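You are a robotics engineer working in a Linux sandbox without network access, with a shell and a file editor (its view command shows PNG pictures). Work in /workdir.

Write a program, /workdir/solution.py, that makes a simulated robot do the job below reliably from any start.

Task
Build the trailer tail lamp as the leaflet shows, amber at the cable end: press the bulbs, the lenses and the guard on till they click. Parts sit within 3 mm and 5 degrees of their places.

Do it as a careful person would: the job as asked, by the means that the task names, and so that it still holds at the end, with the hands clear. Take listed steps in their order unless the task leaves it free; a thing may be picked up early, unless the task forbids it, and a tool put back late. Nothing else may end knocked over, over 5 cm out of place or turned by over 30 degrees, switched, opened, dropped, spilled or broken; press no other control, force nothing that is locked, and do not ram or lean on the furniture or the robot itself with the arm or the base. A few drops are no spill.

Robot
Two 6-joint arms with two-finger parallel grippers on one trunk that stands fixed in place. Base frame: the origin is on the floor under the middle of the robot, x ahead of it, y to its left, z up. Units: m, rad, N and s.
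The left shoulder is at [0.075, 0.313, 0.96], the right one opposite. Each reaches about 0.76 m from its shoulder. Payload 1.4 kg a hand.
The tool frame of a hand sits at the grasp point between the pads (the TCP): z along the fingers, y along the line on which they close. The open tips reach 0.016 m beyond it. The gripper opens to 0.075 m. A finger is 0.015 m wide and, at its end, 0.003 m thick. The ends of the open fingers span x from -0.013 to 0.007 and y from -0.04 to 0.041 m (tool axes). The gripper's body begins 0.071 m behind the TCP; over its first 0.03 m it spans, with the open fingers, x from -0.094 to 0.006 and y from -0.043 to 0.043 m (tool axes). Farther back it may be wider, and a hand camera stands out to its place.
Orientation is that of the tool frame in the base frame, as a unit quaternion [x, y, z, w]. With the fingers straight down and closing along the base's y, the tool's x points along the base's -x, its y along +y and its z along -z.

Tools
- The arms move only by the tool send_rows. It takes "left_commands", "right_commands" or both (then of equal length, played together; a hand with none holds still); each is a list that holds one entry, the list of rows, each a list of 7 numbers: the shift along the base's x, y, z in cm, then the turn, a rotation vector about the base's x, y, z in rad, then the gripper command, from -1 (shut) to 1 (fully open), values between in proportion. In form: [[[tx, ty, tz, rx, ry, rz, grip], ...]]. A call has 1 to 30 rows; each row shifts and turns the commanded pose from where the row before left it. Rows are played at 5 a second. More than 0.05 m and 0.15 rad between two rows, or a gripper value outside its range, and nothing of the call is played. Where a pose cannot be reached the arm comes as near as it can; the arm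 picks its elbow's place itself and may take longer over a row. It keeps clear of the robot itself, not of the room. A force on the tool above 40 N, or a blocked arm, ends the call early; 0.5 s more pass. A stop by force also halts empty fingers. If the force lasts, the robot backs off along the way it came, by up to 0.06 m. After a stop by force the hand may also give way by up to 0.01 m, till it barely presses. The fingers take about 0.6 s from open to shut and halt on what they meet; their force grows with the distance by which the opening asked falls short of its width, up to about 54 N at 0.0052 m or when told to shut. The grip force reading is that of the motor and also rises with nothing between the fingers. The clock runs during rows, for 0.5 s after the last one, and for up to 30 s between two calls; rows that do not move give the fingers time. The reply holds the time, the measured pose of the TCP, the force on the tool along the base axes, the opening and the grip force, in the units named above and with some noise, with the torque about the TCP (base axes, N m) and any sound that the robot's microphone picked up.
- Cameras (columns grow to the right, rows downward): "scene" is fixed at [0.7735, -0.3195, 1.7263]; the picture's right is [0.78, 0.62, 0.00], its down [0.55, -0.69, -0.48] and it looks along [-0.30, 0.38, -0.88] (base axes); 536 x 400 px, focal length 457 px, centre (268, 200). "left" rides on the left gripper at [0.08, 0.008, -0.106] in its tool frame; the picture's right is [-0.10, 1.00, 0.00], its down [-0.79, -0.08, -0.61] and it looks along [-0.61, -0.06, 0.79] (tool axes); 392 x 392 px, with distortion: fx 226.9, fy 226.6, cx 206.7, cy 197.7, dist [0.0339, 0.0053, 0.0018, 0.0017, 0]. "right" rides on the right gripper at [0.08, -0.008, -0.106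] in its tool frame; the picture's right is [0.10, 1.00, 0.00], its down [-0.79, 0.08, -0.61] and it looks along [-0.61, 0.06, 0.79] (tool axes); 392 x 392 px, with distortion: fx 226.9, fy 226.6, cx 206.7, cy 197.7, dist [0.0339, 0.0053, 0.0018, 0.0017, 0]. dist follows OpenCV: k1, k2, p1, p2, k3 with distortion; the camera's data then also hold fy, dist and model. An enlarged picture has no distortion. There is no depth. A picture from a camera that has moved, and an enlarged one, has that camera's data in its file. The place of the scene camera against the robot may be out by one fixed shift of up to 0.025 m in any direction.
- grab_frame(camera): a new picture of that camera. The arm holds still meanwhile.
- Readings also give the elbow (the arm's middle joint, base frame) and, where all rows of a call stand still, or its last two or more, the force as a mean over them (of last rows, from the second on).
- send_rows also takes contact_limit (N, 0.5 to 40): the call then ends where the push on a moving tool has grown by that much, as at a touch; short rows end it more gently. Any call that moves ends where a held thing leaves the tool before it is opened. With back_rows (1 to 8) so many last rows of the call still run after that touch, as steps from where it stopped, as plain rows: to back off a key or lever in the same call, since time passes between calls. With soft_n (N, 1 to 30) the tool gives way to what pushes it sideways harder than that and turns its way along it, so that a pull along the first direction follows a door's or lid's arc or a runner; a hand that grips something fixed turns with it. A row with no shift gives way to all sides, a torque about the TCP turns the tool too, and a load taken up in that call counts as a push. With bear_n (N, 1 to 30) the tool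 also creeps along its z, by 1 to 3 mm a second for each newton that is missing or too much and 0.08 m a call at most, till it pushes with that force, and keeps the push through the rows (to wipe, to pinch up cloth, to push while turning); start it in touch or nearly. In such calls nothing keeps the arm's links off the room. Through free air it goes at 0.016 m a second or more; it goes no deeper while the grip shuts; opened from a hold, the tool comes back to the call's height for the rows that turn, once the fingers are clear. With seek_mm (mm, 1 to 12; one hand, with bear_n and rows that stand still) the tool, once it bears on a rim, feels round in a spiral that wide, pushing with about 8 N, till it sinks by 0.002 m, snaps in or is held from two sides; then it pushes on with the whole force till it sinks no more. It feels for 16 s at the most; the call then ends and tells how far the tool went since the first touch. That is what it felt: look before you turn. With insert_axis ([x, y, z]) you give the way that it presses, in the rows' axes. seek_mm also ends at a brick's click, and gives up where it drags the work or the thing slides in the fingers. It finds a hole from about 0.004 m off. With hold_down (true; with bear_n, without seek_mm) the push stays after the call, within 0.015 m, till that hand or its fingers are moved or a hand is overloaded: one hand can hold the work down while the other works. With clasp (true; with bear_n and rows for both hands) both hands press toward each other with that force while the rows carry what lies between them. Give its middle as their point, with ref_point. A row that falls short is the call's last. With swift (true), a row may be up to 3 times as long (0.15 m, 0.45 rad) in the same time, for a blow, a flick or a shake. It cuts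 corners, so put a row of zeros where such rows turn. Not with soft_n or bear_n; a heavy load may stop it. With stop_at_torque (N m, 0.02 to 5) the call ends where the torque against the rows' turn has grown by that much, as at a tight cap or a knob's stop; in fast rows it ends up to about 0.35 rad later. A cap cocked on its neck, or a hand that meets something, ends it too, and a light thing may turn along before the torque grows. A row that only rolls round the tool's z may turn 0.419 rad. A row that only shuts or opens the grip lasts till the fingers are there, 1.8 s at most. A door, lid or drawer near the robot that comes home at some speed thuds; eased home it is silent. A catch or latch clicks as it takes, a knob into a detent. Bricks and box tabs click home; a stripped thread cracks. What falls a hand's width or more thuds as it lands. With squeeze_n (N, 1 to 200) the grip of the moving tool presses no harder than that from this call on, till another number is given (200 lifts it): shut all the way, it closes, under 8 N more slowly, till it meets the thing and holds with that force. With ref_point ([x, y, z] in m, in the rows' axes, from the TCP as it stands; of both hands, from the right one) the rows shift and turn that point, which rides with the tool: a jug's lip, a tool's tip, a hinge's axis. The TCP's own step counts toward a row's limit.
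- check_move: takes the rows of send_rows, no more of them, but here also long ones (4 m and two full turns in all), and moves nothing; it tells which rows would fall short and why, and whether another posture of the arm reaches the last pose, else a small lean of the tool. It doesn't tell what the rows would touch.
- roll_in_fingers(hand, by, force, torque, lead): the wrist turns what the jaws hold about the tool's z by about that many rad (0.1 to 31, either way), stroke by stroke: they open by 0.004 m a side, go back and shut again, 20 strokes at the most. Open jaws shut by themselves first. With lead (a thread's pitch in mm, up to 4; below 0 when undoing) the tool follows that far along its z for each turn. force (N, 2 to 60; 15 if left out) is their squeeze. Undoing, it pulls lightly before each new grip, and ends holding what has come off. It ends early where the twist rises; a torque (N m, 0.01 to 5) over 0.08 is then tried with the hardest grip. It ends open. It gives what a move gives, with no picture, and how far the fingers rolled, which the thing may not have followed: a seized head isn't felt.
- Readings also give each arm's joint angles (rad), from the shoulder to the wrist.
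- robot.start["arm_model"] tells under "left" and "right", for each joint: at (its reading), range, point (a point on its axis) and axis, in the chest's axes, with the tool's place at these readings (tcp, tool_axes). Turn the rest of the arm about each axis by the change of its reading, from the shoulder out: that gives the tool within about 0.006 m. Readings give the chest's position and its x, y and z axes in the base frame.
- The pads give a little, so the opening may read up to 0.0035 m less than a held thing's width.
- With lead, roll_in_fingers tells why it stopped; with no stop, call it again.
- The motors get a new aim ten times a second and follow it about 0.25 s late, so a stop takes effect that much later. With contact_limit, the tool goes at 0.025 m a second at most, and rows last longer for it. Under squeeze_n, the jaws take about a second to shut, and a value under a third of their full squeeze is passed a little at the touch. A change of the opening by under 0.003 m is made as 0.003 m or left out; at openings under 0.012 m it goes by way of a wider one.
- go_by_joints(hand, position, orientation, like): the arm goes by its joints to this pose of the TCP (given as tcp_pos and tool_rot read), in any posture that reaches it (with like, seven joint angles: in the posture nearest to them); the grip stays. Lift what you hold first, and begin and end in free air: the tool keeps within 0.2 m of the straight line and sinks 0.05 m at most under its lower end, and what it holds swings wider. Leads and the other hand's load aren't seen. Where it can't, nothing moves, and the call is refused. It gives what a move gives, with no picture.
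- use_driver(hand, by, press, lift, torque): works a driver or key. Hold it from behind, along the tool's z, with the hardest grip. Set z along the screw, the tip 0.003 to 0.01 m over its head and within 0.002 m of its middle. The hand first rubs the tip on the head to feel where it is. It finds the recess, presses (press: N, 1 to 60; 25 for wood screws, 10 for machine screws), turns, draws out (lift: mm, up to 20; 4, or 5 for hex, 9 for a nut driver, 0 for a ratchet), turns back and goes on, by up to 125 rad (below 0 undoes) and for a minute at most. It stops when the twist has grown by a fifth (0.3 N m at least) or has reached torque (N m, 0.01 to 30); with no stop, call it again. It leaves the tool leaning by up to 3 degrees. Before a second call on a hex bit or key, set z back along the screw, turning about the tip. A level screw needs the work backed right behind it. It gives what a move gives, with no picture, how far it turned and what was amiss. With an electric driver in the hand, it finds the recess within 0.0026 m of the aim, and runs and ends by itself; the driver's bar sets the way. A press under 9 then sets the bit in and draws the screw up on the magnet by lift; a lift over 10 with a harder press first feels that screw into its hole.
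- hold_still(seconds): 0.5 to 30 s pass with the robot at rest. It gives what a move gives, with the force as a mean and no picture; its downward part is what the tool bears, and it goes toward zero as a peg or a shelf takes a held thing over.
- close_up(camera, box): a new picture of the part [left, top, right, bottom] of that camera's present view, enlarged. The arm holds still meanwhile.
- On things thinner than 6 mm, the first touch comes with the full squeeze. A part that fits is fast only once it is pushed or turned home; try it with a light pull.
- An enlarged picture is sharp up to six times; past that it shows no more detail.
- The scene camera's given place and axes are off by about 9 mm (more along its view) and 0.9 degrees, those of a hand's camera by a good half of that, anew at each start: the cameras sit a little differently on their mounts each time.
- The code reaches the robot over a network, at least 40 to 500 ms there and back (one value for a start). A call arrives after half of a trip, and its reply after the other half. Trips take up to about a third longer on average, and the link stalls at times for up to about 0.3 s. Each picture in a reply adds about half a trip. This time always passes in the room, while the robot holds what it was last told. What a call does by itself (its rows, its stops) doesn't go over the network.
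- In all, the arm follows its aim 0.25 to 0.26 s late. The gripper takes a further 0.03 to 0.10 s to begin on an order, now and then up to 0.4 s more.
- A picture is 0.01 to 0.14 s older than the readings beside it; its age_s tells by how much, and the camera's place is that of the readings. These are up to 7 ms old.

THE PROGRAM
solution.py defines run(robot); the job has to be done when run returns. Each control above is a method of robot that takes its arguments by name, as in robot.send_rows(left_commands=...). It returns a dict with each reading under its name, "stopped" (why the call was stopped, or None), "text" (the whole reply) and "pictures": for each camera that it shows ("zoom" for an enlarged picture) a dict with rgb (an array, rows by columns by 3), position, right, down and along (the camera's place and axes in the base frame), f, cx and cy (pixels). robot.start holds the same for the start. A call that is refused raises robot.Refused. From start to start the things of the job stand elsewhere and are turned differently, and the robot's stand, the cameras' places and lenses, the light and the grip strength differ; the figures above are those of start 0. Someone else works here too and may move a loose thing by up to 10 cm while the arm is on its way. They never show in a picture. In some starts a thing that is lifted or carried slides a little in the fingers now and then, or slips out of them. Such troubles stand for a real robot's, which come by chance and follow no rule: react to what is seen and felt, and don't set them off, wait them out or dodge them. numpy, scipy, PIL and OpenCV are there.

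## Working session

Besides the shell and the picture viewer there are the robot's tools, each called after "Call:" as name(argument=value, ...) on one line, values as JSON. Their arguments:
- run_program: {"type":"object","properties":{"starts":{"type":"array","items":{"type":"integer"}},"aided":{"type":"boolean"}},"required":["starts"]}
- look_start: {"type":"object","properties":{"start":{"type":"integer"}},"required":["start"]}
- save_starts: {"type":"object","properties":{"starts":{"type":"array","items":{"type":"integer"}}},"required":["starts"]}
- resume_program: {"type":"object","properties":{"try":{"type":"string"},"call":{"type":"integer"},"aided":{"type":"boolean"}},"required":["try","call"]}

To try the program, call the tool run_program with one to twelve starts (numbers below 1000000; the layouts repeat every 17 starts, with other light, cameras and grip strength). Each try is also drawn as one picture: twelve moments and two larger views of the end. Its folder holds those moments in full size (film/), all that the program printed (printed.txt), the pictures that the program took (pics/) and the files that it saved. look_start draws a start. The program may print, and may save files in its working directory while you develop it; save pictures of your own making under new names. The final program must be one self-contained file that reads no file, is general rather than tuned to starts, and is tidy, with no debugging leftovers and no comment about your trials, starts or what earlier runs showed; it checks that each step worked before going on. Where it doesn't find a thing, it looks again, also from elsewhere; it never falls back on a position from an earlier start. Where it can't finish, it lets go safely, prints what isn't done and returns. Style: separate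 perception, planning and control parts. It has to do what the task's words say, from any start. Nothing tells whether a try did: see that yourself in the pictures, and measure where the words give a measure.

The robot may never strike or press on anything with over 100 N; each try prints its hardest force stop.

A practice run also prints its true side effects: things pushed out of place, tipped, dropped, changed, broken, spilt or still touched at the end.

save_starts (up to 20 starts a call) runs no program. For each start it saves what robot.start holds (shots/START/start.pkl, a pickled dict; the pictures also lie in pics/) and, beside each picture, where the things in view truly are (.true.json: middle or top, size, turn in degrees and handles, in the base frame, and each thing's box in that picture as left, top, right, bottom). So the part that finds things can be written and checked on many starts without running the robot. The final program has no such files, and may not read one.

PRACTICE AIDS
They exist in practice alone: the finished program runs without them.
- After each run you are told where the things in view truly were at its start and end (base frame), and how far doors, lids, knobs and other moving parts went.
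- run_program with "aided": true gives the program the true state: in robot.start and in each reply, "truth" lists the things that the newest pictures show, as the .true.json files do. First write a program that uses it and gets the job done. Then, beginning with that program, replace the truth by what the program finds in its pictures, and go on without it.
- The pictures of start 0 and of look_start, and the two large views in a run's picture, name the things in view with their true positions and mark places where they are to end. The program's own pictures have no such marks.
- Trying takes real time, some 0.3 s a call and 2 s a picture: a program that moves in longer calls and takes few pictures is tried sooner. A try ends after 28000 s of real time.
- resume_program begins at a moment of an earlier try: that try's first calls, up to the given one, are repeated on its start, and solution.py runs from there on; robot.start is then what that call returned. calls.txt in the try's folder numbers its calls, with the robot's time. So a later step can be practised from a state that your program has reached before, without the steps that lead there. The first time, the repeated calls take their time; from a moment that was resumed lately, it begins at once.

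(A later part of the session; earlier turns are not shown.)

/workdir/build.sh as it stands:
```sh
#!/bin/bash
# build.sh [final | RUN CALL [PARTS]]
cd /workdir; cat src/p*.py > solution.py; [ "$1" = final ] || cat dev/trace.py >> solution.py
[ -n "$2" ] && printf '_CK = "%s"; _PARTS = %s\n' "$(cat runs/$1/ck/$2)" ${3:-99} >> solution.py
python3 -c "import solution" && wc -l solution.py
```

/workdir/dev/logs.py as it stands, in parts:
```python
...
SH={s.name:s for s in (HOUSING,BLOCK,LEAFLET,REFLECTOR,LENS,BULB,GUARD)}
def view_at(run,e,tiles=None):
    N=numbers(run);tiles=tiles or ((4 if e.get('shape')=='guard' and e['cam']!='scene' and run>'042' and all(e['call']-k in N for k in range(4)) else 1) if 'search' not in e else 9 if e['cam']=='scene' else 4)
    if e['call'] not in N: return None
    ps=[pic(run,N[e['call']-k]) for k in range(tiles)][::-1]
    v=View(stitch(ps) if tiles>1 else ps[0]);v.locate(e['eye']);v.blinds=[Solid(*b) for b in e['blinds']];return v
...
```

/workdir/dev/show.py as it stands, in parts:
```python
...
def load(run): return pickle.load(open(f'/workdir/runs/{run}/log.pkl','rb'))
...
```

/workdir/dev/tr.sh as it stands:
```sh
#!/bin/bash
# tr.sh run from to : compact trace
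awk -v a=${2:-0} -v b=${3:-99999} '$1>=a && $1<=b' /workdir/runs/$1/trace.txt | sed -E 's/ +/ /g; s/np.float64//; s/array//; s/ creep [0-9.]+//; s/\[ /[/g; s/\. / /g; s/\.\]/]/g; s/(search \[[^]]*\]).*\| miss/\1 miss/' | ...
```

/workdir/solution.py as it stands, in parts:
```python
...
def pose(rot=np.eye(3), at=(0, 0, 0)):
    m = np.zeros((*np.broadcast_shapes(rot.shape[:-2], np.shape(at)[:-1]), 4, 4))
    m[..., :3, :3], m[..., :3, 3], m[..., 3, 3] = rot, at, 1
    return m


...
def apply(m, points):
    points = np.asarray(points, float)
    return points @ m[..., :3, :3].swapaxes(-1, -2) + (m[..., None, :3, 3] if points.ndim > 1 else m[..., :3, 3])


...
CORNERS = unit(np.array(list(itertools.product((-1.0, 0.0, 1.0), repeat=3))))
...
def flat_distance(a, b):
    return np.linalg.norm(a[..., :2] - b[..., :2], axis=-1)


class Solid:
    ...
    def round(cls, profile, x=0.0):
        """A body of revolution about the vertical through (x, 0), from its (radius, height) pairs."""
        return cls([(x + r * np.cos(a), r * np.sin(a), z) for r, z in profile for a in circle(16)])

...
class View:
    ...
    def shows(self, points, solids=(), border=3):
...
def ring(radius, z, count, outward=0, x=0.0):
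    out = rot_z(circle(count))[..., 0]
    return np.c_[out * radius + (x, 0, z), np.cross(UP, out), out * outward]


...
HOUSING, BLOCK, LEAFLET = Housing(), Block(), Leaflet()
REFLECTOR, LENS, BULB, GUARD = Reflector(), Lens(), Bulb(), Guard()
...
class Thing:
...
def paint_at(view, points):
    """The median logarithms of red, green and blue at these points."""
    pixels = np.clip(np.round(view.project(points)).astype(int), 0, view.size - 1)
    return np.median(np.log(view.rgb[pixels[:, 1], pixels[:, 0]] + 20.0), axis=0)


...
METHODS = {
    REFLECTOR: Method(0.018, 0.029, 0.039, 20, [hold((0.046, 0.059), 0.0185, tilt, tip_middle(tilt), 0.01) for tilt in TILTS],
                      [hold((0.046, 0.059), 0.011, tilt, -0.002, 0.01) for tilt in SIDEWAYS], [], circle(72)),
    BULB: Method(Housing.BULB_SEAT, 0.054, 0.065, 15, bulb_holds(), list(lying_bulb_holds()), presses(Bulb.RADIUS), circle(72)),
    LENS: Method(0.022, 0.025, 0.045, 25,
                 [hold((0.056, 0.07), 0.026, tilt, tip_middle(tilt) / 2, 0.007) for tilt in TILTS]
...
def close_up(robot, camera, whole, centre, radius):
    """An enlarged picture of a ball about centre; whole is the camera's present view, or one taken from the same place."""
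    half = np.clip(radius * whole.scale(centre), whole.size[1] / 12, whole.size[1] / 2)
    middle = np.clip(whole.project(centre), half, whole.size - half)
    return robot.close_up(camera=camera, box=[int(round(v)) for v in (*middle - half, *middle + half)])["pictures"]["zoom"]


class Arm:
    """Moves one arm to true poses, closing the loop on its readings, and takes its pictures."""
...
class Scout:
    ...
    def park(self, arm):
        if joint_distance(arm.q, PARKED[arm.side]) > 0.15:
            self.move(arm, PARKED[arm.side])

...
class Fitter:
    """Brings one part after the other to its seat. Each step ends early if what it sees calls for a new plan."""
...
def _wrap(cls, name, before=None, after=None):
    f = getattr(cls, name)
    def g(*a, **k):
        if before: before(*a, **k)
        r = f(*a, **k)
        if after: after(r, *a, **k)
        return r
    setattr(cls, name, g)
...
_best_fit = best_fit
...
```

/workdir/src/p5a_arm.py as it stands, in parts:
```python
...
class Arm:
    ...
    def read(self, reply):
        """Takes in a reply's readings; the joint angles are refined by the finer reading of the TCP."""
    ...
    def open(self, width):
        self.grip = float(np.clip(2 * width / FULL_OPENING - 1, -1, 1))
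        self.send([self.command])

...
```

```bash
cd /workdir && for rc in 021_start20:217 028_start34:129 028_start40:317 030_start46:267 032_start46:294 034_start63:289 038_start66:95 038_start66:742 038_start76:403 046_start108:205 050_start111:90 050_start111:309 050_start118:683; do r=${rc%:*}; c=${rc#*:}; echo "== $r"; W=110 dev/tr.sh $r $((c-22)) $c | grep -E "FETCH|PUT|LAY" | tail -1;  W=110 dev/tr.sh $r $c $((c+120)) | grep -E "LOST|FETCH" | head -2; done
```

```text
== 021_start20
 207 FETCH right cost 0.5 tilt 32 az -24 at [646 -278 740] w 46
 217 !!! LOST reflector [636.1 -280 772.2]
 222 FETCH None
== 028_start34
 128 PUT left cost 0.0 tilt 42 az -45 at [507 25 769] w 46
 129 !!! LOST reflector [484.2 450.7 842.1]
 136 FETCH left cost 0.1 tilt 32 az -21 at [474 453 740] w 46
== 028_start40
 306 FETCH right cost 0.3 tilt -28 az 120 at [370 -74 752] w 24
 317 !!! LOST bulb [365.3 -80.4 785.7]
 323 FETCH right cost 0.8 tilt -23 az -61 at [341 -28 752] w 24
== 030_start46
 267 FETCH left cost 7.6 tilt -4 az 72 at [254 90 752] w 40
 267 FETCH left cost 7.6 tilt -4 az 72 at [254 90 752] w 40
 271 !!! LOST bulb [254.4 90 752 ]
== 032_start46
 294 FETCH right cost 7.1 tilt 45 az 112 at [254 90 752] w 27
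 294 FETCH right cost 7.1 tilt 45 az 112 at [254 90 752] w 27
 301 !!! LOST bulb [254.5 89.9 752 ]
== 034_start63
 289 LAY left cost 3.8 tilt 1 az 15 at [315 341 752] w 38
 298 FETCH left cost 0.3 tilt -28 az -90 at [315 341 752] w 24
 303 !!! LOST bulb [315 340.7 752 ]
== 038_start66
 94 PUT left cost 0.0 tilt 22 az -106 at [468 52 769] w 46
 95 !!! LOST reflector [343.5 468.7 861.8]
 102 FETCH left cost 0.0 tilt 21 az 46 at [339 474 740] w 46
== 038_start66
 741 PUT left cost 1.1 tilt 33 az 53 at [385 112 761] w 6
 742 !!! LOST guard [311.2 177.4 905.6]
== 038_start76
 403 LAY right cost 3.4 tilt 9 az -10 at [553 -148 752] w 40
 405 !!! LOST bulb [559.2 -155.6 827.8]
 419 FETCH right cost 0.9 tilt -23 az -35 at [306 80 752] w 24
== 046_start108
 204 PUT right cost 0.0 tilt 15 az -81 at [454 -213 794] w 24
 205 !!! LOST bulb [317.8 -308.7 867.4]
 296 FETCH None
== 050_start111
 83 PUT left cost 0.0 tilt 12 az -94 at [440 160 769] w 46
 90 !!! LOST reflector [439.1 161.8 789.7]
 139 FETCH left cost 0.0 tilt 12 az -69 at [450 386 740] w 46
== 050_start111
 302 PUT left cost 0.1 tilt 41 az -40 at [440 161 769] w 46
 309 !!! LOST reflector [431.3 162.6 787.5]
 348 FETCH left cost 0.2 tilt 42 az -42 at [514 312 740] w 46
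== 050_start118
 663 FETCH left cost 0.1 tilt 20 az 40 at [455 117 740] w 6
 683 !!! LOST guard [450 119 773.1]
 690 FETCH left cost 0.1 tilt 9 az 40 at [448 120 740] w 6
```

```bash
cd /workdir && ./build.sh 050_start113 198 1 && cat >> solution.py <<'EOF'
Fitter.MOST_REPEATS = 1
_shut = Arm.shut
Arm.shut = lambda a, n: _shut(a, 5 if n == 15 else n)
EOF
```

```text
2553 solution.py
```

Call:
resume_program(try="050_start113", call=198)

```text
start 113: the program ran to its end; ended at 498 s after 13 calls; force stops 0; side effects: tl bulb0 broken; picture: runs/053_start113/film.png
truly, at the start (base frame, m): tail lamp housing middle [0.39, -0.287, 0.757], turned -85.0 degrees; reflector middle [0.345, -0.055, 0.751], turned -58.0 degrees; reflector middle [0.524, 0.103, 0.751], turned -148.0 degrees; reflector middle [0.342, 0.046, 0.751], turned 156.0 degrees; reflector middle [0.548, -0.095, 0.751], turned 17.0 degrees; amber bulb middle [0.222, -0.331, 0.751], turned 62.0 degrees; amber lens middle [0.315, -0.672, 0.763], turned -102.0 degrees; clear bulb middle [0.265, -0.196, 0.765], turned -90.0 degrees; red lens middle [0.471, -0.647, 0.763], turned 110.0 degrees; clear bulb middle [0.268, -0.466, 0.75], turned 154.0 degrees; red lens middle [0.256, -0.585, 0.763], turned 28.0 degrees; clear bulb middle [0.209, -0.275, 0.75], turned -130.0 degrees; white lens middle [0.425, -0.558, 0.763], turned 9.0 degrees; stone guard middle [0.545, -0.32, 0.771], turned -104.0 degrees
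truly, at the end (base frame, m): tail lamp housing middle [0.39, -0.287, 0.757], turned -85.0 degrees; reflector middle [0.389, -0.274, 0.769], turned -118.0 degrees; reflector middle [0.4, -0.409, 0.769], turned 98.0 degrees; reflector middle [0.383, -0.206, 0.769], turned -8.0 degrees; reflector middle [0.394, -0.342, 0.769], turned -90.0 degrees; amber bulb middle [-4.539, 1.153, -59.983], turned 43.0 degrees; amber lens middle [0.315, -0.672, 0.763], turned -102.0 degrees; clear bulb middle [0.265, -0.196, 0.765], turned -90.0 degrees; red lens middle [0.471, -0.647, 0.763], turned 110.0 degrees; clear bulb middle [0.268, -0.466, 0.75], turned 154.0 degrees; red lens middle [0.256, -0.585, 0.763], turned 28.0 degrees; clear bulb middle [0.209, -0.275, 0.75], turned -130.0 degrees; white lens middle [0.425, -0.558, 0.763], turned 9.0 degrees; stone guard middle [0.545, -0.32, 0.771], turned -104.0 degrees
Setback: the right arm was stopped: stopped in row 16 (right hand): the held thing left the tool; the commanded pose is now the measured one
left 1
```

```bash
cd /workdir && W=170 dev/tr.sh 053_start113 205 215; ls runs/053_start113/film; tail -8 runs/053_start113/calls.txt; cd dev; python3 - <<'EOF'
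import cv2,glob,numpy as np
fs=sorted(glob.glob('/workdir/runs/053_start113/film/*.png'))[-6:]
ims=[cv2.imread(f) for f in fs]; print(ims[0].shape)
ims=[cv2.resize(i[130:400,100:400],None,fx=1.6,fy=1.6,interpolation=cv2.INTER_CUBIC) for i in ims]
cv2.imwrite('/workdir/v/a.png',np.vstack([np.hstack(ims[:3]),np.hstack(ims[3:])]))
EOF
```

```text
 207 miss v 0.1/0.7 0.1/0.7
 207 shut 23.0
 208 TEXT ['heard: crash', 'stopped in row 16 (right hand): the held thing left the tool; the commanded pose is now the measured one']
 208 !!! SETBACK the right arm was stopped: stopped in row 16 (right hand): the held thing left the tool; the commanded pose is now the measured one
 208 !!! LOST bulb [223.8 -295.6 801.4]
 211 END t=497 cpu=3
00_0s.png
01_18s.png
02_69s.png
03_87s.png
04_121s.png
05_145s.png
06_189s.png
07_222s.png
08_287s.png
09_342s.png
10_434s.png
11_498s.png
204 476.0 s close_up
205 480.5 s send_rows
206 481.4 s send_rows
207 483.1 s send_rows
208 487.3 s send_rows
209 488.4 s send_rows
210 495.2 s send_rows
211 497.5 s send_rows
(400, 640, 3)
```

```bash
cd /workdir && grep -n "TRUNK =" -A4 src/*.py; ./build.sh 050_start113 198 1 && cat >> solution.py <<'EOF'
Fitter.MOST_REPEATS = 1
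_rec = Fitter.recover
def _r(s, e):
    s.scout.robot.grab_frame(camera='right'); s.scout.robot.close_up(camera='scene', box=[60, 60, 380, 300])
    _rec(s, e)
    a = s.scout.arms['right']; s.scout.park(a); s.scout.robot.close_up(camera='scene', box=[60, 60, 380, 300])
Fitter.recover = _r
_wrap(Arm, 'shut', after=lambda r, a, n: a.robot.grab_frame(camera='right'))
EOF
```

```text
src/p3b_shapes.py:149:TRUNK = [Solid.box((-0.08, 0.16), (-0.44, 0.44), (0.8, 0.85)), Solid.box((-0.08, 0.01), (-0.035, 0.035), (0.85, 1.6)),
src/p3b_shapes.py-150-         *(Solid.box((x - 0.04, x + 0.04), (y - 0.04, y + 0.04), (0.85, 1.0)) for x, y, _ in ARM_FOOT.values())]
src/p3b_shapes.py-151-
src/p3b_shapes.py-152-
src/p3b_shapes.py-153-def hand_solids(width, margin=0.0015):
2553 solution.py
```

Call:
resume_program(try="050_start113", call=198)

```text
start 113: the program ran to its end; ended at 637 s after 76 calls; force stops 0; side effects: none; picture: runs/054_start113/film.png
truly, at the start (base frame, m): tail lamp housing middle [0.39, -0.287, 0.757], turned -85.0 degrees; reflector middle [0.345, -0.055, 0.751], turned -58.0 degrees; reflector middle [0.524, 0.103, 0.751], turned -148.0 degrees; reflector middle [0.342, 0.046, 0.751], turned 156.0 degrees; reflector middle [0.548, -0.095, 0.751], turned 17.0 degrees; amber bulb middle [0.222, -0.331, 0.751], turned 62.0 degrees; amber lens middle [0.315, -0.672, 0.763], turned -102.0 degrees; clear bulb middle [0.265, -0.196, 0.765], turned -90.0 degrees; red lens middle [0.471, -0.647, 0.763], turned 110.0 degrees; clear bulb middle [0.268, -0.466, 0.75], turned 154.0 degrees; red lens middle [0.256, -0.585, 0.763], turned 28.0 degrees; clear bulb middle [0.209, -0.275, 0.75], turned -130.0 degrees; white lens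 middle [0.425, -0.558, 0.763], turned 9.0 degrees; stone guard middle [0.545, -0.32, 0.771], turned -104.0 degrees
truly, at the end (base frame, m): tail lamp housing middle [0.39, -0.287, 0.757], turned -85.0 degrees; reflector middle [0.388, -0.274, 0.769], turned -118.0 degrees; reflector middle [0.4, -0.409, 0.769], turned 98.0 degrees; reflector middle [0.383, -0.206, 0.769], turned -8.0 degrees; reflector middle [0.394, -0.341, 0.769], turned -90.0 degrees; amber bulb middle [0.383, -0.206, 0.778], turned 138.0 degrees; amber lens middle [0.315, -0.672, 0.763], turned -102.0 degrees; clear bulb middle [0.265, -0.196, 0.765], turned -90.0 degrees; red lens middle [0.471, -0.647, 0.763], turned 110.0 degrees; clear bulb middle [0.268, -0.466, 0.75], turned 154.0 degrees; red lens middle [0.256, -0.585, 0.763], turned 28.0 degrees; clear bulb middle [0.209, -0.275, 0.75], turned -130.0 degrees; white lens middle [0.425, -0.558, 0.763], turned 9.0 degrees; stone guard middle [0.545, -0.32, 0.771], turned -104.0 degrees
left 0
```

```bash
cd /workdir && W=170 dev/tr.sh 054_start113 205 275 | grep -v "fit " | head -40
```

```text
 205 miss 1.9/1.1 1.1/0.0 0.8/-0.2 |
 208 miss v 0.4/-0.0 0.4/-0.0
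 208 shut 22.8
 211 in hand [0.4 -0.3 0.2 -0.1 1.6 -7.1]
 211 PUT right cost inf tilt -81 az 94 at [376 -168 794] w 24
 211 LAY right cost 3.2 tilt -20 az -30 at [354 20 752] w 24
 213 in hand [0.4 -0.3 0.2 -0.1 1.6 -7.1]
 221 miss 1.2/1.8 | v 1.3/3.0 1.7/2.1 2.0/1.9 2.1/1.8 1.7/1.8
 221 FETCH right cost 0.3 tilt -28 az 149 at [354 20 752] w 24
 227 miss 0.5/2.2 |
 231 miss v 1.2/1.9 1.3/-0.1 1.3/-0.1
 231 shut 22.7
 234 in hand [0.4 -0.2 0.9 -11.5 -19.8 1.8]
 234 PUT right cost 0.0 tilt 50 az -55 at [376 -168 794] w 24
 237 scene guard 0.92 [-0.8 -0.9 0.2]
 239 in hand [0.4 -0.2 0.9 -11.5 -19.8 1.8]
 244 miss 0.9/1.5 1.3/1.2 1.0/0.7 0.6/0.2 |
 244 in hand [0.4 -0.2 0.9 -11.5 -19.8 1.8]
 248 miss v 0.7/2.3 0.7/2.2 0.3/-3.1 0.3/-3.1
 248 in hand [0.4 -0.2 0.9 -11.5 -19.8 1.8]
 254 miss 0.3/-3.1 0.6/-3.6 1.0/-3.3 1.3/-2.8 1.8/-0.1 1.8/-0.1
 254 PRESS right cost 0.1 tilt 8 az -80 at [376 -170 786] w 0
 256 scene guard 0.89 [-0.5 -0.5 -0.2]
 259 shut 0.0
 270 miss 4.6/10.0 1.0/0.4 0.5/-0.6 |
 270 TEXT ['heard: snap']
 271 push 0.3,-0.4,-0.1(-0,-0,7) 0.5,-0.1,-0.4(2,1,10) 0.3,0.0,-0.6(1,0,11) -0.0,0.5,-0.9(-0,0,14) 0.2,0.5,-1.0(0,-0,16) 0.5,-0.6,-2.1(1,-0,19) 1.3,1.1,-1.1(-0,-1,6)
 274 END t=637 cpu=7
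```

```bash
cd /workdir && sed -n 60,148p src/p3b_shapes.py; cat dev/logs.py; W=140 dev/tr.sh 050_start111 90 140 | grep search
```

```text
    perches = ()            # and those in which it may then stand on other things
    feet = ((0, 0, 0),)     # the points that go first into its seat
    least_quality = 0.6     # of a fit that counts as a find

    @property
    def points(self):
        return np.concatenate([solid.points for solid in self.bulk])

    @property
    def bulk(self):
        """The room that a hand has to keep out of."""
        return self.solids

    def edge_doubt(self, points):
        """How far a glossy surface may move the edges at these points in or out."""
        return 0.0


class Housing(Shape):
    """Its origin is on the bench under the plate's middle; x runs away from the cable."""
    name, middle, size = "housing", (0, 0, 0.02), 0.2
    WELLS, PITCH = (-0.102, -0.034, 0.034, 0.102), 0.068
    FLOOR, SOCKET_TOP, RIM, BULB_SEAT = 0.020, 0.032, 0.034, 0.046
    CABLE = [*itertools.product((-0.195, -0.19, -0.185), (-0.0035, -0.002, 0, 0.002, 0.0035), [0.011])]
    SPINE = [(x, 0, 0.02) for x in np.linspace(-0.2, 0.16, 7)]
    map, contrast, least_quality = "grey", 0.03, 0.7
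    yaws, rests = circle(72), (pose(), pose(rot_z(np.pi)))
    solids = ([Solid.box((-0.16, 0.16), (-0.047, 0.047), (0, 0.0195)),
               Solid.box((-0.2, -0.16), (-0.008, 0.008), (0, 0.018))]
              + [Solid.round([(0.0322, 0), (0.0322, 0.0335)], x) for x in WELLS]
              + [Solid.box((s * 0.1384, s * 0.1536), (-0.027, 0.027), (0, 0.0315)) for s in (-1, 1)])
    plans = [Plan((0.19, 0.065), 0.024, 0.004,
                  [((-0.16, 0.16), (-0.047, 0.047), BLACK)]
                  + [((x - 0.022, x + 0.022), (-0.043, -0.034), PAPER) for x in WELLS]
                  + [((x - 0.009, x + 0.009), (-0.009, 0.009), METAL) for x in WELLS])]

    def outline(self, eye):
        labels = [oblong((x - 0.022, x + 0.022), (-0.043, -0.034), 0.0201, (10, 4), -1) for x in self.WELLS]
        plate = oblong((-0.16, 0.16), (-0.047, 0.047), 0.016, (40, 10), 1)
        towards = unit(eye - plate[:, :3])
        side_on = (towards * plate[:, 6:9]).sum(1)
        plate[side_on > 0, 2] = 0.003
        plate = plate[(side_on > -0.9 * towards[:, 2]) & (side_on < 0)]
        top = oblong((-0.156, 0.156), (-0.043, 0.043), self.FLOOR, (30, 8), 1)
        towards = unit(eye - top[:, :3])
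        top = top[(towards * top[:, 6:9]).sum(1) < -1.1 * towards[:, 2]]
        low = unhidden(np.concatenate(labels + [plate, top]), self.solids[2:], eye)
        sockets = [np.r_[ring(0.011, self.SOCKET_TOP, 24, -1, x), ring(0.0078, 0.0313, 16, 1, x)] for x in self.WELLS]
        rims = [np.r_[facing(ring(0.0322, self.RIM, 28, -1, x), eye, -0.1), facing(ring(0.0287, self.RIM, 28, 1, x), eye, -0.1)]
                for x in self.WELLS]
        return np.concatenate([low] + rims + sockets)


class Block(Shape):
    """The cork block for the bulbs. Its origin is on the bench under its middle; x runs along it."""
    name, middle, size = "block", (0, 0, 0.018), 0.13
    HOLES = (-0.084, -0.028, 0.028, 0.084)
    HOLE_FLOOR, TOP = 0.005, 0.018
    yaws, guesses = circle(90)[:45], 12
    solids = [Solid.box((-0.106, 0.106), (-0.022, 0.022), (0, TOP)),
              Solid.box((-0.126, 0.126), (-0.011, 0.011), (0, 0.003)),
              Solid.box((-0.121, 0.121), (-0.005, 0.005), (0, 0.006))]
    plans = [Plan((0.135, 0.032), TOP, 0.003,
                  [((-0.126, 0.126), (-0.011, 0.011), METAL), ((-0.106, 0.106), (-0.022, 0.022), (0.04, 0, -0.06))]
                  + [((x - 0.007, x + 0.007), (-0.007, 0.007), (0, 0.08, -0.3)) for x in HOLES])]

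    def outline(self, eye):
        tabs = unhidden(oblong((-0.126, 0.126), (-0.011, 0.011), 0.002, (56, 5)), self.solids[:1], eye)
        return np.concatenate([oblong((-0.106, 0.106), (-0.022, 0.022), self.TOP, (24, 6)), tabs[np.abs(tabs[:, 0]) > 0.106]]
                              + [ring(0.0076, self.TOP, 16, 0, x) for x in self.HOLES])


class Leaflet(Shape):
    """Its origin is the middle of its face's lower edge; y runs to its back."""
    name, middle, size = "leaflet", (0, 0, 0), 0.3
    FACE = [(-0.21, 0, 0.002), (0.21, 0, 0.002), (0.21, 0.153, 0.265), (-0.21, 0.153, 0.265)]
    contrast, yaws, guesses, least_quality = 0.03, circle(90), 3, 0.7
    solids = [Solid(FACE + [(-0.21, 0.193, 0), (0.21, 0.193, 0)])]
    plans = [Plan((0.24, 0.035), 0.0, 0.005, [((-0.21, 0.21), (0, 0.035), PAPER)])]

    def outline(self, eye):
        return np.concatenate([line(self.FACE[k - 1], self.FACE[k], n) for k, n in enumerate((20, 40, 20))])


# Sections of a finger in the tool frame: z, the x of its back edge, and its thickness.
FINGER = np.array([(0.016, -0.013, 0.003), (0, -0.0215, 0.006), (-0.02, -0.037, 0.01), (-0.041, -0.054, 0.02),
                   (-0.054, -0.096, 0.029), (-0.07, -0.096, 0.029)])
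FINGER_FRONT = 0.007
PALM = Solid.box((-0.098, 0.007), (-0.047, 0.047), (-0.105, -0.064))
from lib import *
import json
def pic(run,n):
    f=glob.glob(f'/workdir/runs/{run}/pics/{n:03d}_*.json')[0]
    d=json.load(open(f));d['rgb']=cv2.imread(f[:-4]+'png')[...,::-1];return d
_idx={}
def numbers(run):
    "call number -> picture number"
    if run not in _idx:
        p=sorted({int(os.path.basename(f).split('_')[0]) for f in glob.glob(f'/workdir/runs/{run}/pics/*.json')}-{0})
        c=[int(l.split()[0]) for l in open(f'/workdir/runs/{run}/calls.txt') if l.split()[-1] in('close_up','grab_frame')]
        _idx[run]=dict(zip(c[len(c)-len(p):],p))
    return _idx[run]
SH={s.name:s for s in (HOUSING,BLOCK,LEAFLET,REFLECTOR,LENS,BULB,GUARD)}
def view_at(run,e,tiles=None):
    N=numbers(run);tiles=tiles or ((4 if e.get('shape')=='guard' and e['cam']!='scene' and run>'042' and all(e['call']-k in N for k in range(4)) else 1) if 'search' not in e else 9 if e['cam']=='scene' else 4)
    if e['call'] not in N: return None
    ps=[pic(run,N[e['call']-k]) for k in range(tiles)][::-1]
    v=View(stitch(ps) if tiles>1 else ps[0]);v.locate(e['eye']);v.blinds=[Solid(*b) for b in e['blinds']];return v
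def solids_at(e,but=None):
    return [s for n,m in e['things'] if not(n==e.get('shape') and gap(m,e['fit'])[0]<.02) for s in Thing(SH[n],m).solids]
 96 search [427 161 760] miss ['reflector'] cpu 4
 101 search [398 121 760] miss ['reflector'] cpu 6
 107 search [467 225 760] miss ['reflector'] cpu 4
 112 search [441 131 760] miss ['reflector'] cpu 4
 123 search [433 59 760] miss [] cpu 7
 129 search [438 137 760] miss [] cpu 4
 134 search [438 137 760] miss [] cpu 5
 139 search [439 136 760] miss [] cpu 5
```

```bash
cd /workdir && sed -n '/^def outline_in/,$p' src/p3a_camera.py; grep -n "    def " src/p3a_camera.py | head -30
```

```text
def outline_in(view, shape, m, solids):
    """The visible points of a shape's outline at pose m: their places in it, pixels, normals and bright sides."""
    outline = shape.outline(apply(inverse(m), view.eye))
    points, tangents, brights = np.split(outline[view.shows(apply(m, outline[:, :3]), solids)], 3, axis=1)
    pixels = view.project(apply(m, points))
    normals = unit(view.project(apply(m, points + 1e-4 * tangents)) - pixels)[:, ::-1] * (-1, 1)
    bright = view.project(apply(m, points + 1e-4 * brights)) - pixels
    return points, pixels, normals, np.sign(np.round((bright * normals).sum(1), 9))


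@dataclass
class Fit:
    pose: np.ndarray
    covariance: np.ndarray
    support: float      # the share of the visible outline that lies on edges of the picture
    quality: float = 0.0    # also weighs how well the edges' directions agree, and how much is in view


def fit_outline(view, shape, start, spread, reaches, solids, prior, jaws=None):
    """Moves a shape from start till its outline lies on the picture's edges.

    spread: how far the pose may be from prior, as three shifts and three turns in the axes of the world or the jaws.
    reaches: how far to look for edges in each round, in metres at the shape.
    """
    root = np.kron(np.eye(2), (prior if jaws is None else inverse(jaws) @ prior)[:3, :3]) / np.array(spread)[:, None]
    m, stiffness, swell = start, np.eye(7), 0.0     # the seventh unknown: how far outside the outline the edges seem to be
    stiffness[:6, :6] = root.T @ root
    for reach in reaches:
        points, pixels, normals, signs = outline_in(view, shape, m, solids)
        if len(points) < 12:
            return Fit(m, np.linalg.inv(stiffness)[:6, :6], 0.0)
        scale = view.scale(apply(m, points.mean(0)))
        outward = np.sign(((pixels - view.project(apply(m, shape.middle))) * normals).sum(1)) * shape.edge_doubt(points) * scale
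        pixels, width = pixels + (swell * outward)[:, None] * normals, max(1.5, reach * scale)
        offsets, slopes = find_edges(view, shape.map, pixels, normals, signs, width)
        targets = pixels + (offsets + BLOOM * signs)[:, None] * normals
        strength, noise = np.clip(slopes / shape.contrast, 0, 1), max(0.35, 0.2 * width)
        for _ in range(4):
            error, jacobian = edge_errors(view, m, points, targets, normals)
            error, jacobian = error + swell * outward, np.c_[jacobian, outward]
            weight = strength ** 2 / (noise ** 2 + error ** 2) / 4
            information = stiffness + jacobian.T @ (jacobian * weight[:, None])
            pull = stiffness @ np.r_[untwist(inverse(prior) @ m), swell] + jacobian.T @ (weight * error)
            step = -np.linalg.solve(information, pull)
            m, swell = m @ twist(step), swell + step[6]
    return Fit(m, np.linalg.inv(information)[:6, :6], np.mean((np.abs(error) < max(0.8, 0.35 * width)) & (strength > 0.4)))


def edge_errors(view, m, points, targets, normals):
    """The distances in pixels of a shape's points from their edges, and how they change with its pose."""
    local = view.from_world @ m
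    c = apply(local, points)
    flat = c[:, :2] / c[:, 2:]
    error = ((view.f * flat + view.centre - targets) * normals).sum(1)
    gradient = (view.f / c[:, 2:] * np.c_[normals, -(flat * normals).sum(1)]) @ local[:3, :3]
    return error, np.c_[gradient, np.cross(points, gradient)]


def outline_shift(view, shape, a, b, solids):
    """How far a shape's edges at pose b are from those at pose a, as a root mean square in metres at the shape."""
    points, pixels, normals, _ = outline_in(view, shape, a, solids)
    return np.sqrt(np.mean(edge_errors(view, b, points, pixels, normals)[0] ** 2)) / view.scale(apply(a, shape.middle))


def slide_outline(view, shape, m, reach, solids, pitch=0.00125):
    """Slides a shape's outline along the picture's axes by up to reach, in steps of pitch; gives the best pose and its merit."""
    points, pixels, normals, signs = outline_in(view, shape, m, solids)
    if len(points) < 12:
        return m, 0.0
    centre = apply(m, points.mean(0))
    shrink = min(1.0, 0.7 ** round(-np.log(pitch * view.scale(centre)) / np.log(0.7)))
    span = np.minimum(np.broadcast_to(reach, 2) * view.scale(centre) * shrink + 1, EDGE_BORDER - 1).astype(int)
    slope_x, slope_y, cosine, sine = view.edges(shape.map, shrink, shape.contrast)
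    merit = 0
    for (u, v), (nx, ny), sign in zip(np.round((pixels + 0.5) * shrink - 0.5).astype(int) + EDGE_BORDER, normals, signs):
        window = np.s_[v - span[1]:v + span[1] + 1, u - span[0]:u + span[0] + 1]
        if sign:
            merit = merit + sign * (nx * slope_x[window] + ny * slope_y[window])
        else:
            merit = merit + (nx * nx - ny * ny) * cosine[window] + 2 * nx * ny * sine[window]
    shift = (np.array(np.unravel_index(merit.argmax(), merit.shape))[::-1] - span) / shrink
    turn = turn_between(centre - view.eye, view.rays(view.project(centre) + shift))
    return pose(at=view.eye) @ pose(turn) @ pose(at=-view.eye) @ m, merit.max() / len(points)


def best_fit(view, shape, starts, reach, spread, solids=(), finest=0.001, favour=0.0, jaws=None):
    """Slides a shape from each of several poses, and fits it from the two that do best. The middle one is ahead by favour.

    jaws: the pose of the fingers, if they hold it. It cannot then be off towards either of them.
    """
    ways = np.array([jaws is None, 1.0])
    slid = [(*slide_outline(view, shape, m, reach * ways, solids), m, favour * (k == len(starts) // 2))
            for k, m in enumerate(starts)]
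    fits = []
    for m, _, start, lead in sorted(slid, key=lambda each: -each[1] - 2 * each[3])[:2]:
        fit = fit_outline(view, shape, m, spread, (0.003, 0.002, 0.0015, 0.001, finest), solids, start, jaws)
        if finest < 0.001:      # edges that run side by side may have been taken for one another
            m = slide_outline(view, shape, pose(start[:3, :3], fit.pose[:3, 3]), 0.003 * ways, solids, 0.0005)[0]
            second = fit_outline(view, shape, m, spread, (0.001, 0.001, finest, finest), solids, start, jaws)
            fit = second if second.support > fit.support + 0.05 else fit
        merit = slide_outline(view, shape, fit.pose, 0, solids)[1]
        outline = shape.outline(apply(inverse(fit.pose), view.eye))
        in_view = view.shows(apply(fit.pose, outline[:, :3]), solids).sum()
        fit.quality = (fit.support + merit) / 2 * min(1.0, in_view / min(0.6 * len(outline), 200))
        fits.append((fit.quality + lead, fit))
    return max(fits, key=lambda each: each[0])[1]


def match_plan(view, plan, centre, radius, yaws, count, solids=()):
    """The poses at which the picture, laid flat at the plan's height, looks most like the plan."""
    half = int(radius / plan.step) + plan.image.shape[1] // 2
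    lens = np.array([[view.f, 0, view.centre[0]], [0, view.f, view.centre[1]], [0, 0, 1]])
    grid = np.array([[plan.step, 0, -half * plan.step], [0, plan.step, -half * plan.step], [0, 0, plan.height], [0, 0, 1]])
    blur = 0.7 * plan.step * view.f / (1.4 * (view.eye[2] - BENCH_Z))
    blurred = cv2.GaussianBlur(view.maps["colour"], (0, 0), max(0.5, blur))
    peaks = []
    for yaw in yaws:
        frame = on_bench(*centre[:2], yaw)
        flat = cv2.warpPerspective(blurred, lens @ (view.from_world @ frame)[:3] @ grid, (2 * half, 2 * half),
                                   flags=cv2.WARP_INVERSE_MAP | cv2.INTER_LINEAR, borderMode=cv2.BORDER_REPLICATE)
        merit = plan.match(flat)
        rows, columns = np.nonzero((merit > 0.15) & (merit == cv2.dilate(merit, np.ones((7, 7), np.uint8))))
        middles = (np.c_[columns, rows] + np.array(plan.image.shape[1::-1]) // 2 - half) * plan.step
        poses = frame @ pose(at=np.c_[middles, 0 * rows])
        seen = view.shows(poses[:, :3, 3] + UP * plan.height) & (np.hypot(*middles.T) < radius)
        peaks += zip(merit[rows, columns][seen], poses[seen])
    poses = np.reshape([m for _, m in sorted(peaks, key=lambda peak: -peak[0])[:40 * count]], (-1, 4, 4))
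    best = []
    for m in poses[view.shows(poses[:, :3, 3] + UP * plan.height, solids)]:
        if not any(np.less(gap(m, other), (0.015, 0.2)).all() for other in best):
            best.append(m)
            if len(best) == count:
                break
    return best

44:    def __init__(self, picture, arm=None, q=None, blinds=()):
61:    def locate(self, camera):
64:    def project(self, points):
68:    def rays(self, pixels):
72:    def at_height(self, pixels, z):
76:    def scale(self, point):
80:    def detail(self, points):
84:    def shows(self, points, solids=(), border=3):
93:    def sample(self, name, pixels):
98:    def edges(self, name, shrink, contrast):
```

```bash
cd /workdir && ./build.sh && cd dev && export OMP_NUM_THREADS=1 && cat > ws.py <<'EOF'
"wells seen in search views: features for reflector / lens on the seat"
from logs import *
import solution as S
S._S['quiet']=1
out={}
for run in sys.argv[1:]:
    es=[e for e in load(run) if 'search' in e]
    for e in es[:14]:
        try: v=view_at(run,e)
        except Exception as x: continue
        if v is None: continue
        h=[m for n,m in e['things'] if n=='housing'][0]
        others=[Thing(SH[n],m) for n,m in e['things'] if n!='housing']
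        hf=S._best_fit(v,HOUSING,[h],0.012,[0.005]*3+[0.02]*3,[s for t in others for s in t.solids])
        if hf.support<0.6: continue
        for k,x in enumerate(HOUSING.WELLS):
            at=apply(hf.pose,(x,0,0.03))
            if not v.shows(at+0.03*CORNERS).all(): continue
            there=[t for t in others if flat_distance(t.middle,apply(h,(x,0,0)))<0.01]
            state=''.join(sorted(t.shape.name[0] for t in there))
            if run=='050_start111' and k==0 and e['call']>90: state='r'
            for shape in (REFLECTOR,LENS):
                if shape is REFLECTOR and len(state)>1 or shape is LENS and len(state)<1: continue
                seat=hf.pose@pose(at=(x,0,METHODS[shape].seat))
                solids=[s for t in others if t not in there for s in t.solids]+Thing(HOUSING,hf.pose).solids
                f=S._best_fit(v,shape,[seat],0.002,[0.002]*3+[0.03]*3,solids)
                bowl=paint_at(v,apply(hf.pose,ring(0.018,0.036,16,0,x)[:,:3])).mean()
                plate=paint_at(v,apply(hf.pose,[(xx,y,0.02) for xx in (-0.068,0,0.068) for y in (-0.03,0.03,0.036)])).mean()
                out.setdefault((shape.name,state,v.size[0]>1000),[]).append((f.quality,f.support,bowl-plate))
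for k in sorted(out):
    a=np.array(out[k]);print(k,len(a),'q',np.percentile(a[:,0],(0,10,50,90,100)).round(2),'bright',np.percentile(a[:,2],(0,10,50,90,100)).round(2))
EOF
time python3 ws.py 050_start111 050_start113 050_start118 050_start112 050_start115 050_start116 050_start117 050_start109 052_start114 046_start108
```

```text
2552 solution.py
('lens', 'br', np.False_) 3 q [0.39 0.4  0.43 0.74 0.82] bright [0.43 0.44 0.5  0.58 0.6 ]
('lens', 'br', np.True_) 1 q [0.28 0.28 0.28 0.28 0.28] bright [0.69 0.69 0.69 0.69 0.69]
('lens', 'r', np.False_) 63 q [0.18 0.27 0.44 0.78 0.9 ] bright [-0.16  0.06  0.45  0.71  0.99]
('lens', 'r', np.True_) 8 q [0.17 0.17 0.26 0.39 0.45] bright [-0.02 -0.02  0.34  0.67  0.69]
('reflector', '', np.False_) 40 q [0.28 0.32 0.38 0.48 0.54] bright [-0.8  -0.54 -0.26  0.07  0.18]
('reflector', '', np.True_) 39 q [0.33 0.35 0.39 0.45 0.48] bright [-0.83 -0.58 -0.33 -0.17 -0.07]
('reflector', 'r', np.False_) 63 q [0.32 0.66 0.83 0.94 0.96] bright [-0.16  0.06  0.45  0.71  0.99]
('reflector', 'r', np.True_) 8 q [0.73 0.74 0.78 0.81 0.83] bright [-0.02 -0.02  0.34  0.67  0.69]
real	0m16.454s
user	0m15.690s
sys	0m0.572s
```

```bash
cd /workdir && sed -n 48,62p src/p3b_shapes.py; grep -n "method.seat\|\.seat\b\|BULB_SEAT\|bulb_in_well" src/*.py; python3 - <<'EOF'
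import json,glob
f=sorted(glob.glob('/workdir/shots/*/pics/*scene.true.json'))[0]; print(open(f).read()[:700])
EOF
```

```text
        return cv2.matchTemplate(np.dstack(edge_maps(flat, 0.015)[2:]), self.image, cv2.TM_CCORR)


class Shape:
    """What a kind of thing looks like; outline(eye) gives its edges as seen from a place in its own frame."""
    map = "colour"          # the picture's map in which they are sought
    contrast = 0.02         # the step in that map which counts as a clear edge
    yaws = (0.0,)           # the turns at which its plans are tried
    guesses = 16            # how many of their best matches are followed up
    height_doubt = 0.003    # how far a fit may move it up or down
    rests = (pose(),)       # the poses in which it is laid out on the bench
    falls = ()              # the ways in which it may lie after a fall, each a stack of poses
    perches = ()            # and those in which it may then stand on other things
    feet = ((0, 0, 0),)     # the points that go first into its seat
    least_quality = 0.6     # of a fit that counts as a find
src/p3b_shapes.py:82:    FLOOR, SOCKET_TOP, RIM, BULB_SEAT = 0.020, 0.032, 0.034, 0.046
src/p3d_bench.py:83:def bulb_in_well(view, seat, solids, favour=0.0):
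src/p3d_bench.py:206:            seat = housing.pose @ pose(at=(x, 0, HOUSING.BULB_SEAT))
src/p3d_bench.py:207:            found = bulb_in_well(view, seat, robot_solids + self.screens(Thing(BULB, seat)))
src/p4b_planner.py:100:    BULB: Method(Housing.BULB_SEAT, 0.054, 0.065, 15, bulb_holds(), list(lying_bulb_holds()), presses(Bulb.RADIUS), circle(72)),
src/p5b_scout.py:216:        return bulb_in_well(arm.close_view(seat[:3, 3], 0.08), seat, self.bench.screens(bulb), 0.1).pose
src/p5c_fitter.py:28:        seat, release = pose(at=(x, 0, method.seat)), pose(at=(x, 0, method.release))
{"time_s": 0.0, "things": [{"name": "tail lamp housing", "centre": [0.447, 0.146, 0.757], "size": [0.36, 0.094, 0.034], "yaw": -47.0, "tilt": 0, "foot_top_z": [0.74, 0.774], "box": [253, 134, 303, 263]}, {"name": "reflector", "centre": [0.525, 0.489, 0.751], "size": [0.046, 0.046, 0.022], "yaw": -58.0, "tilt": 0, "foot_top_z": [0.74, 0.762], "box": [368, 113, 381, 129]}, {"name": "reflector", "centre": [0.284, 0.591, 0.751], "size": [0.046, 0.046, 0.022], "yaw": 8.0, "tilt": 0, "foot_top_z": [0.74, 0.762], "box": [317, 53, 334, 70]}, {"name": "reflector", "centre": [0.408, 0.361, 0.751], "size": [0.046, 0.046, 0.022], "yaw": 56.0, "tilt": 0, "foot_top_z": [0.74, 0.762], "box": [305, 121, 323
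```

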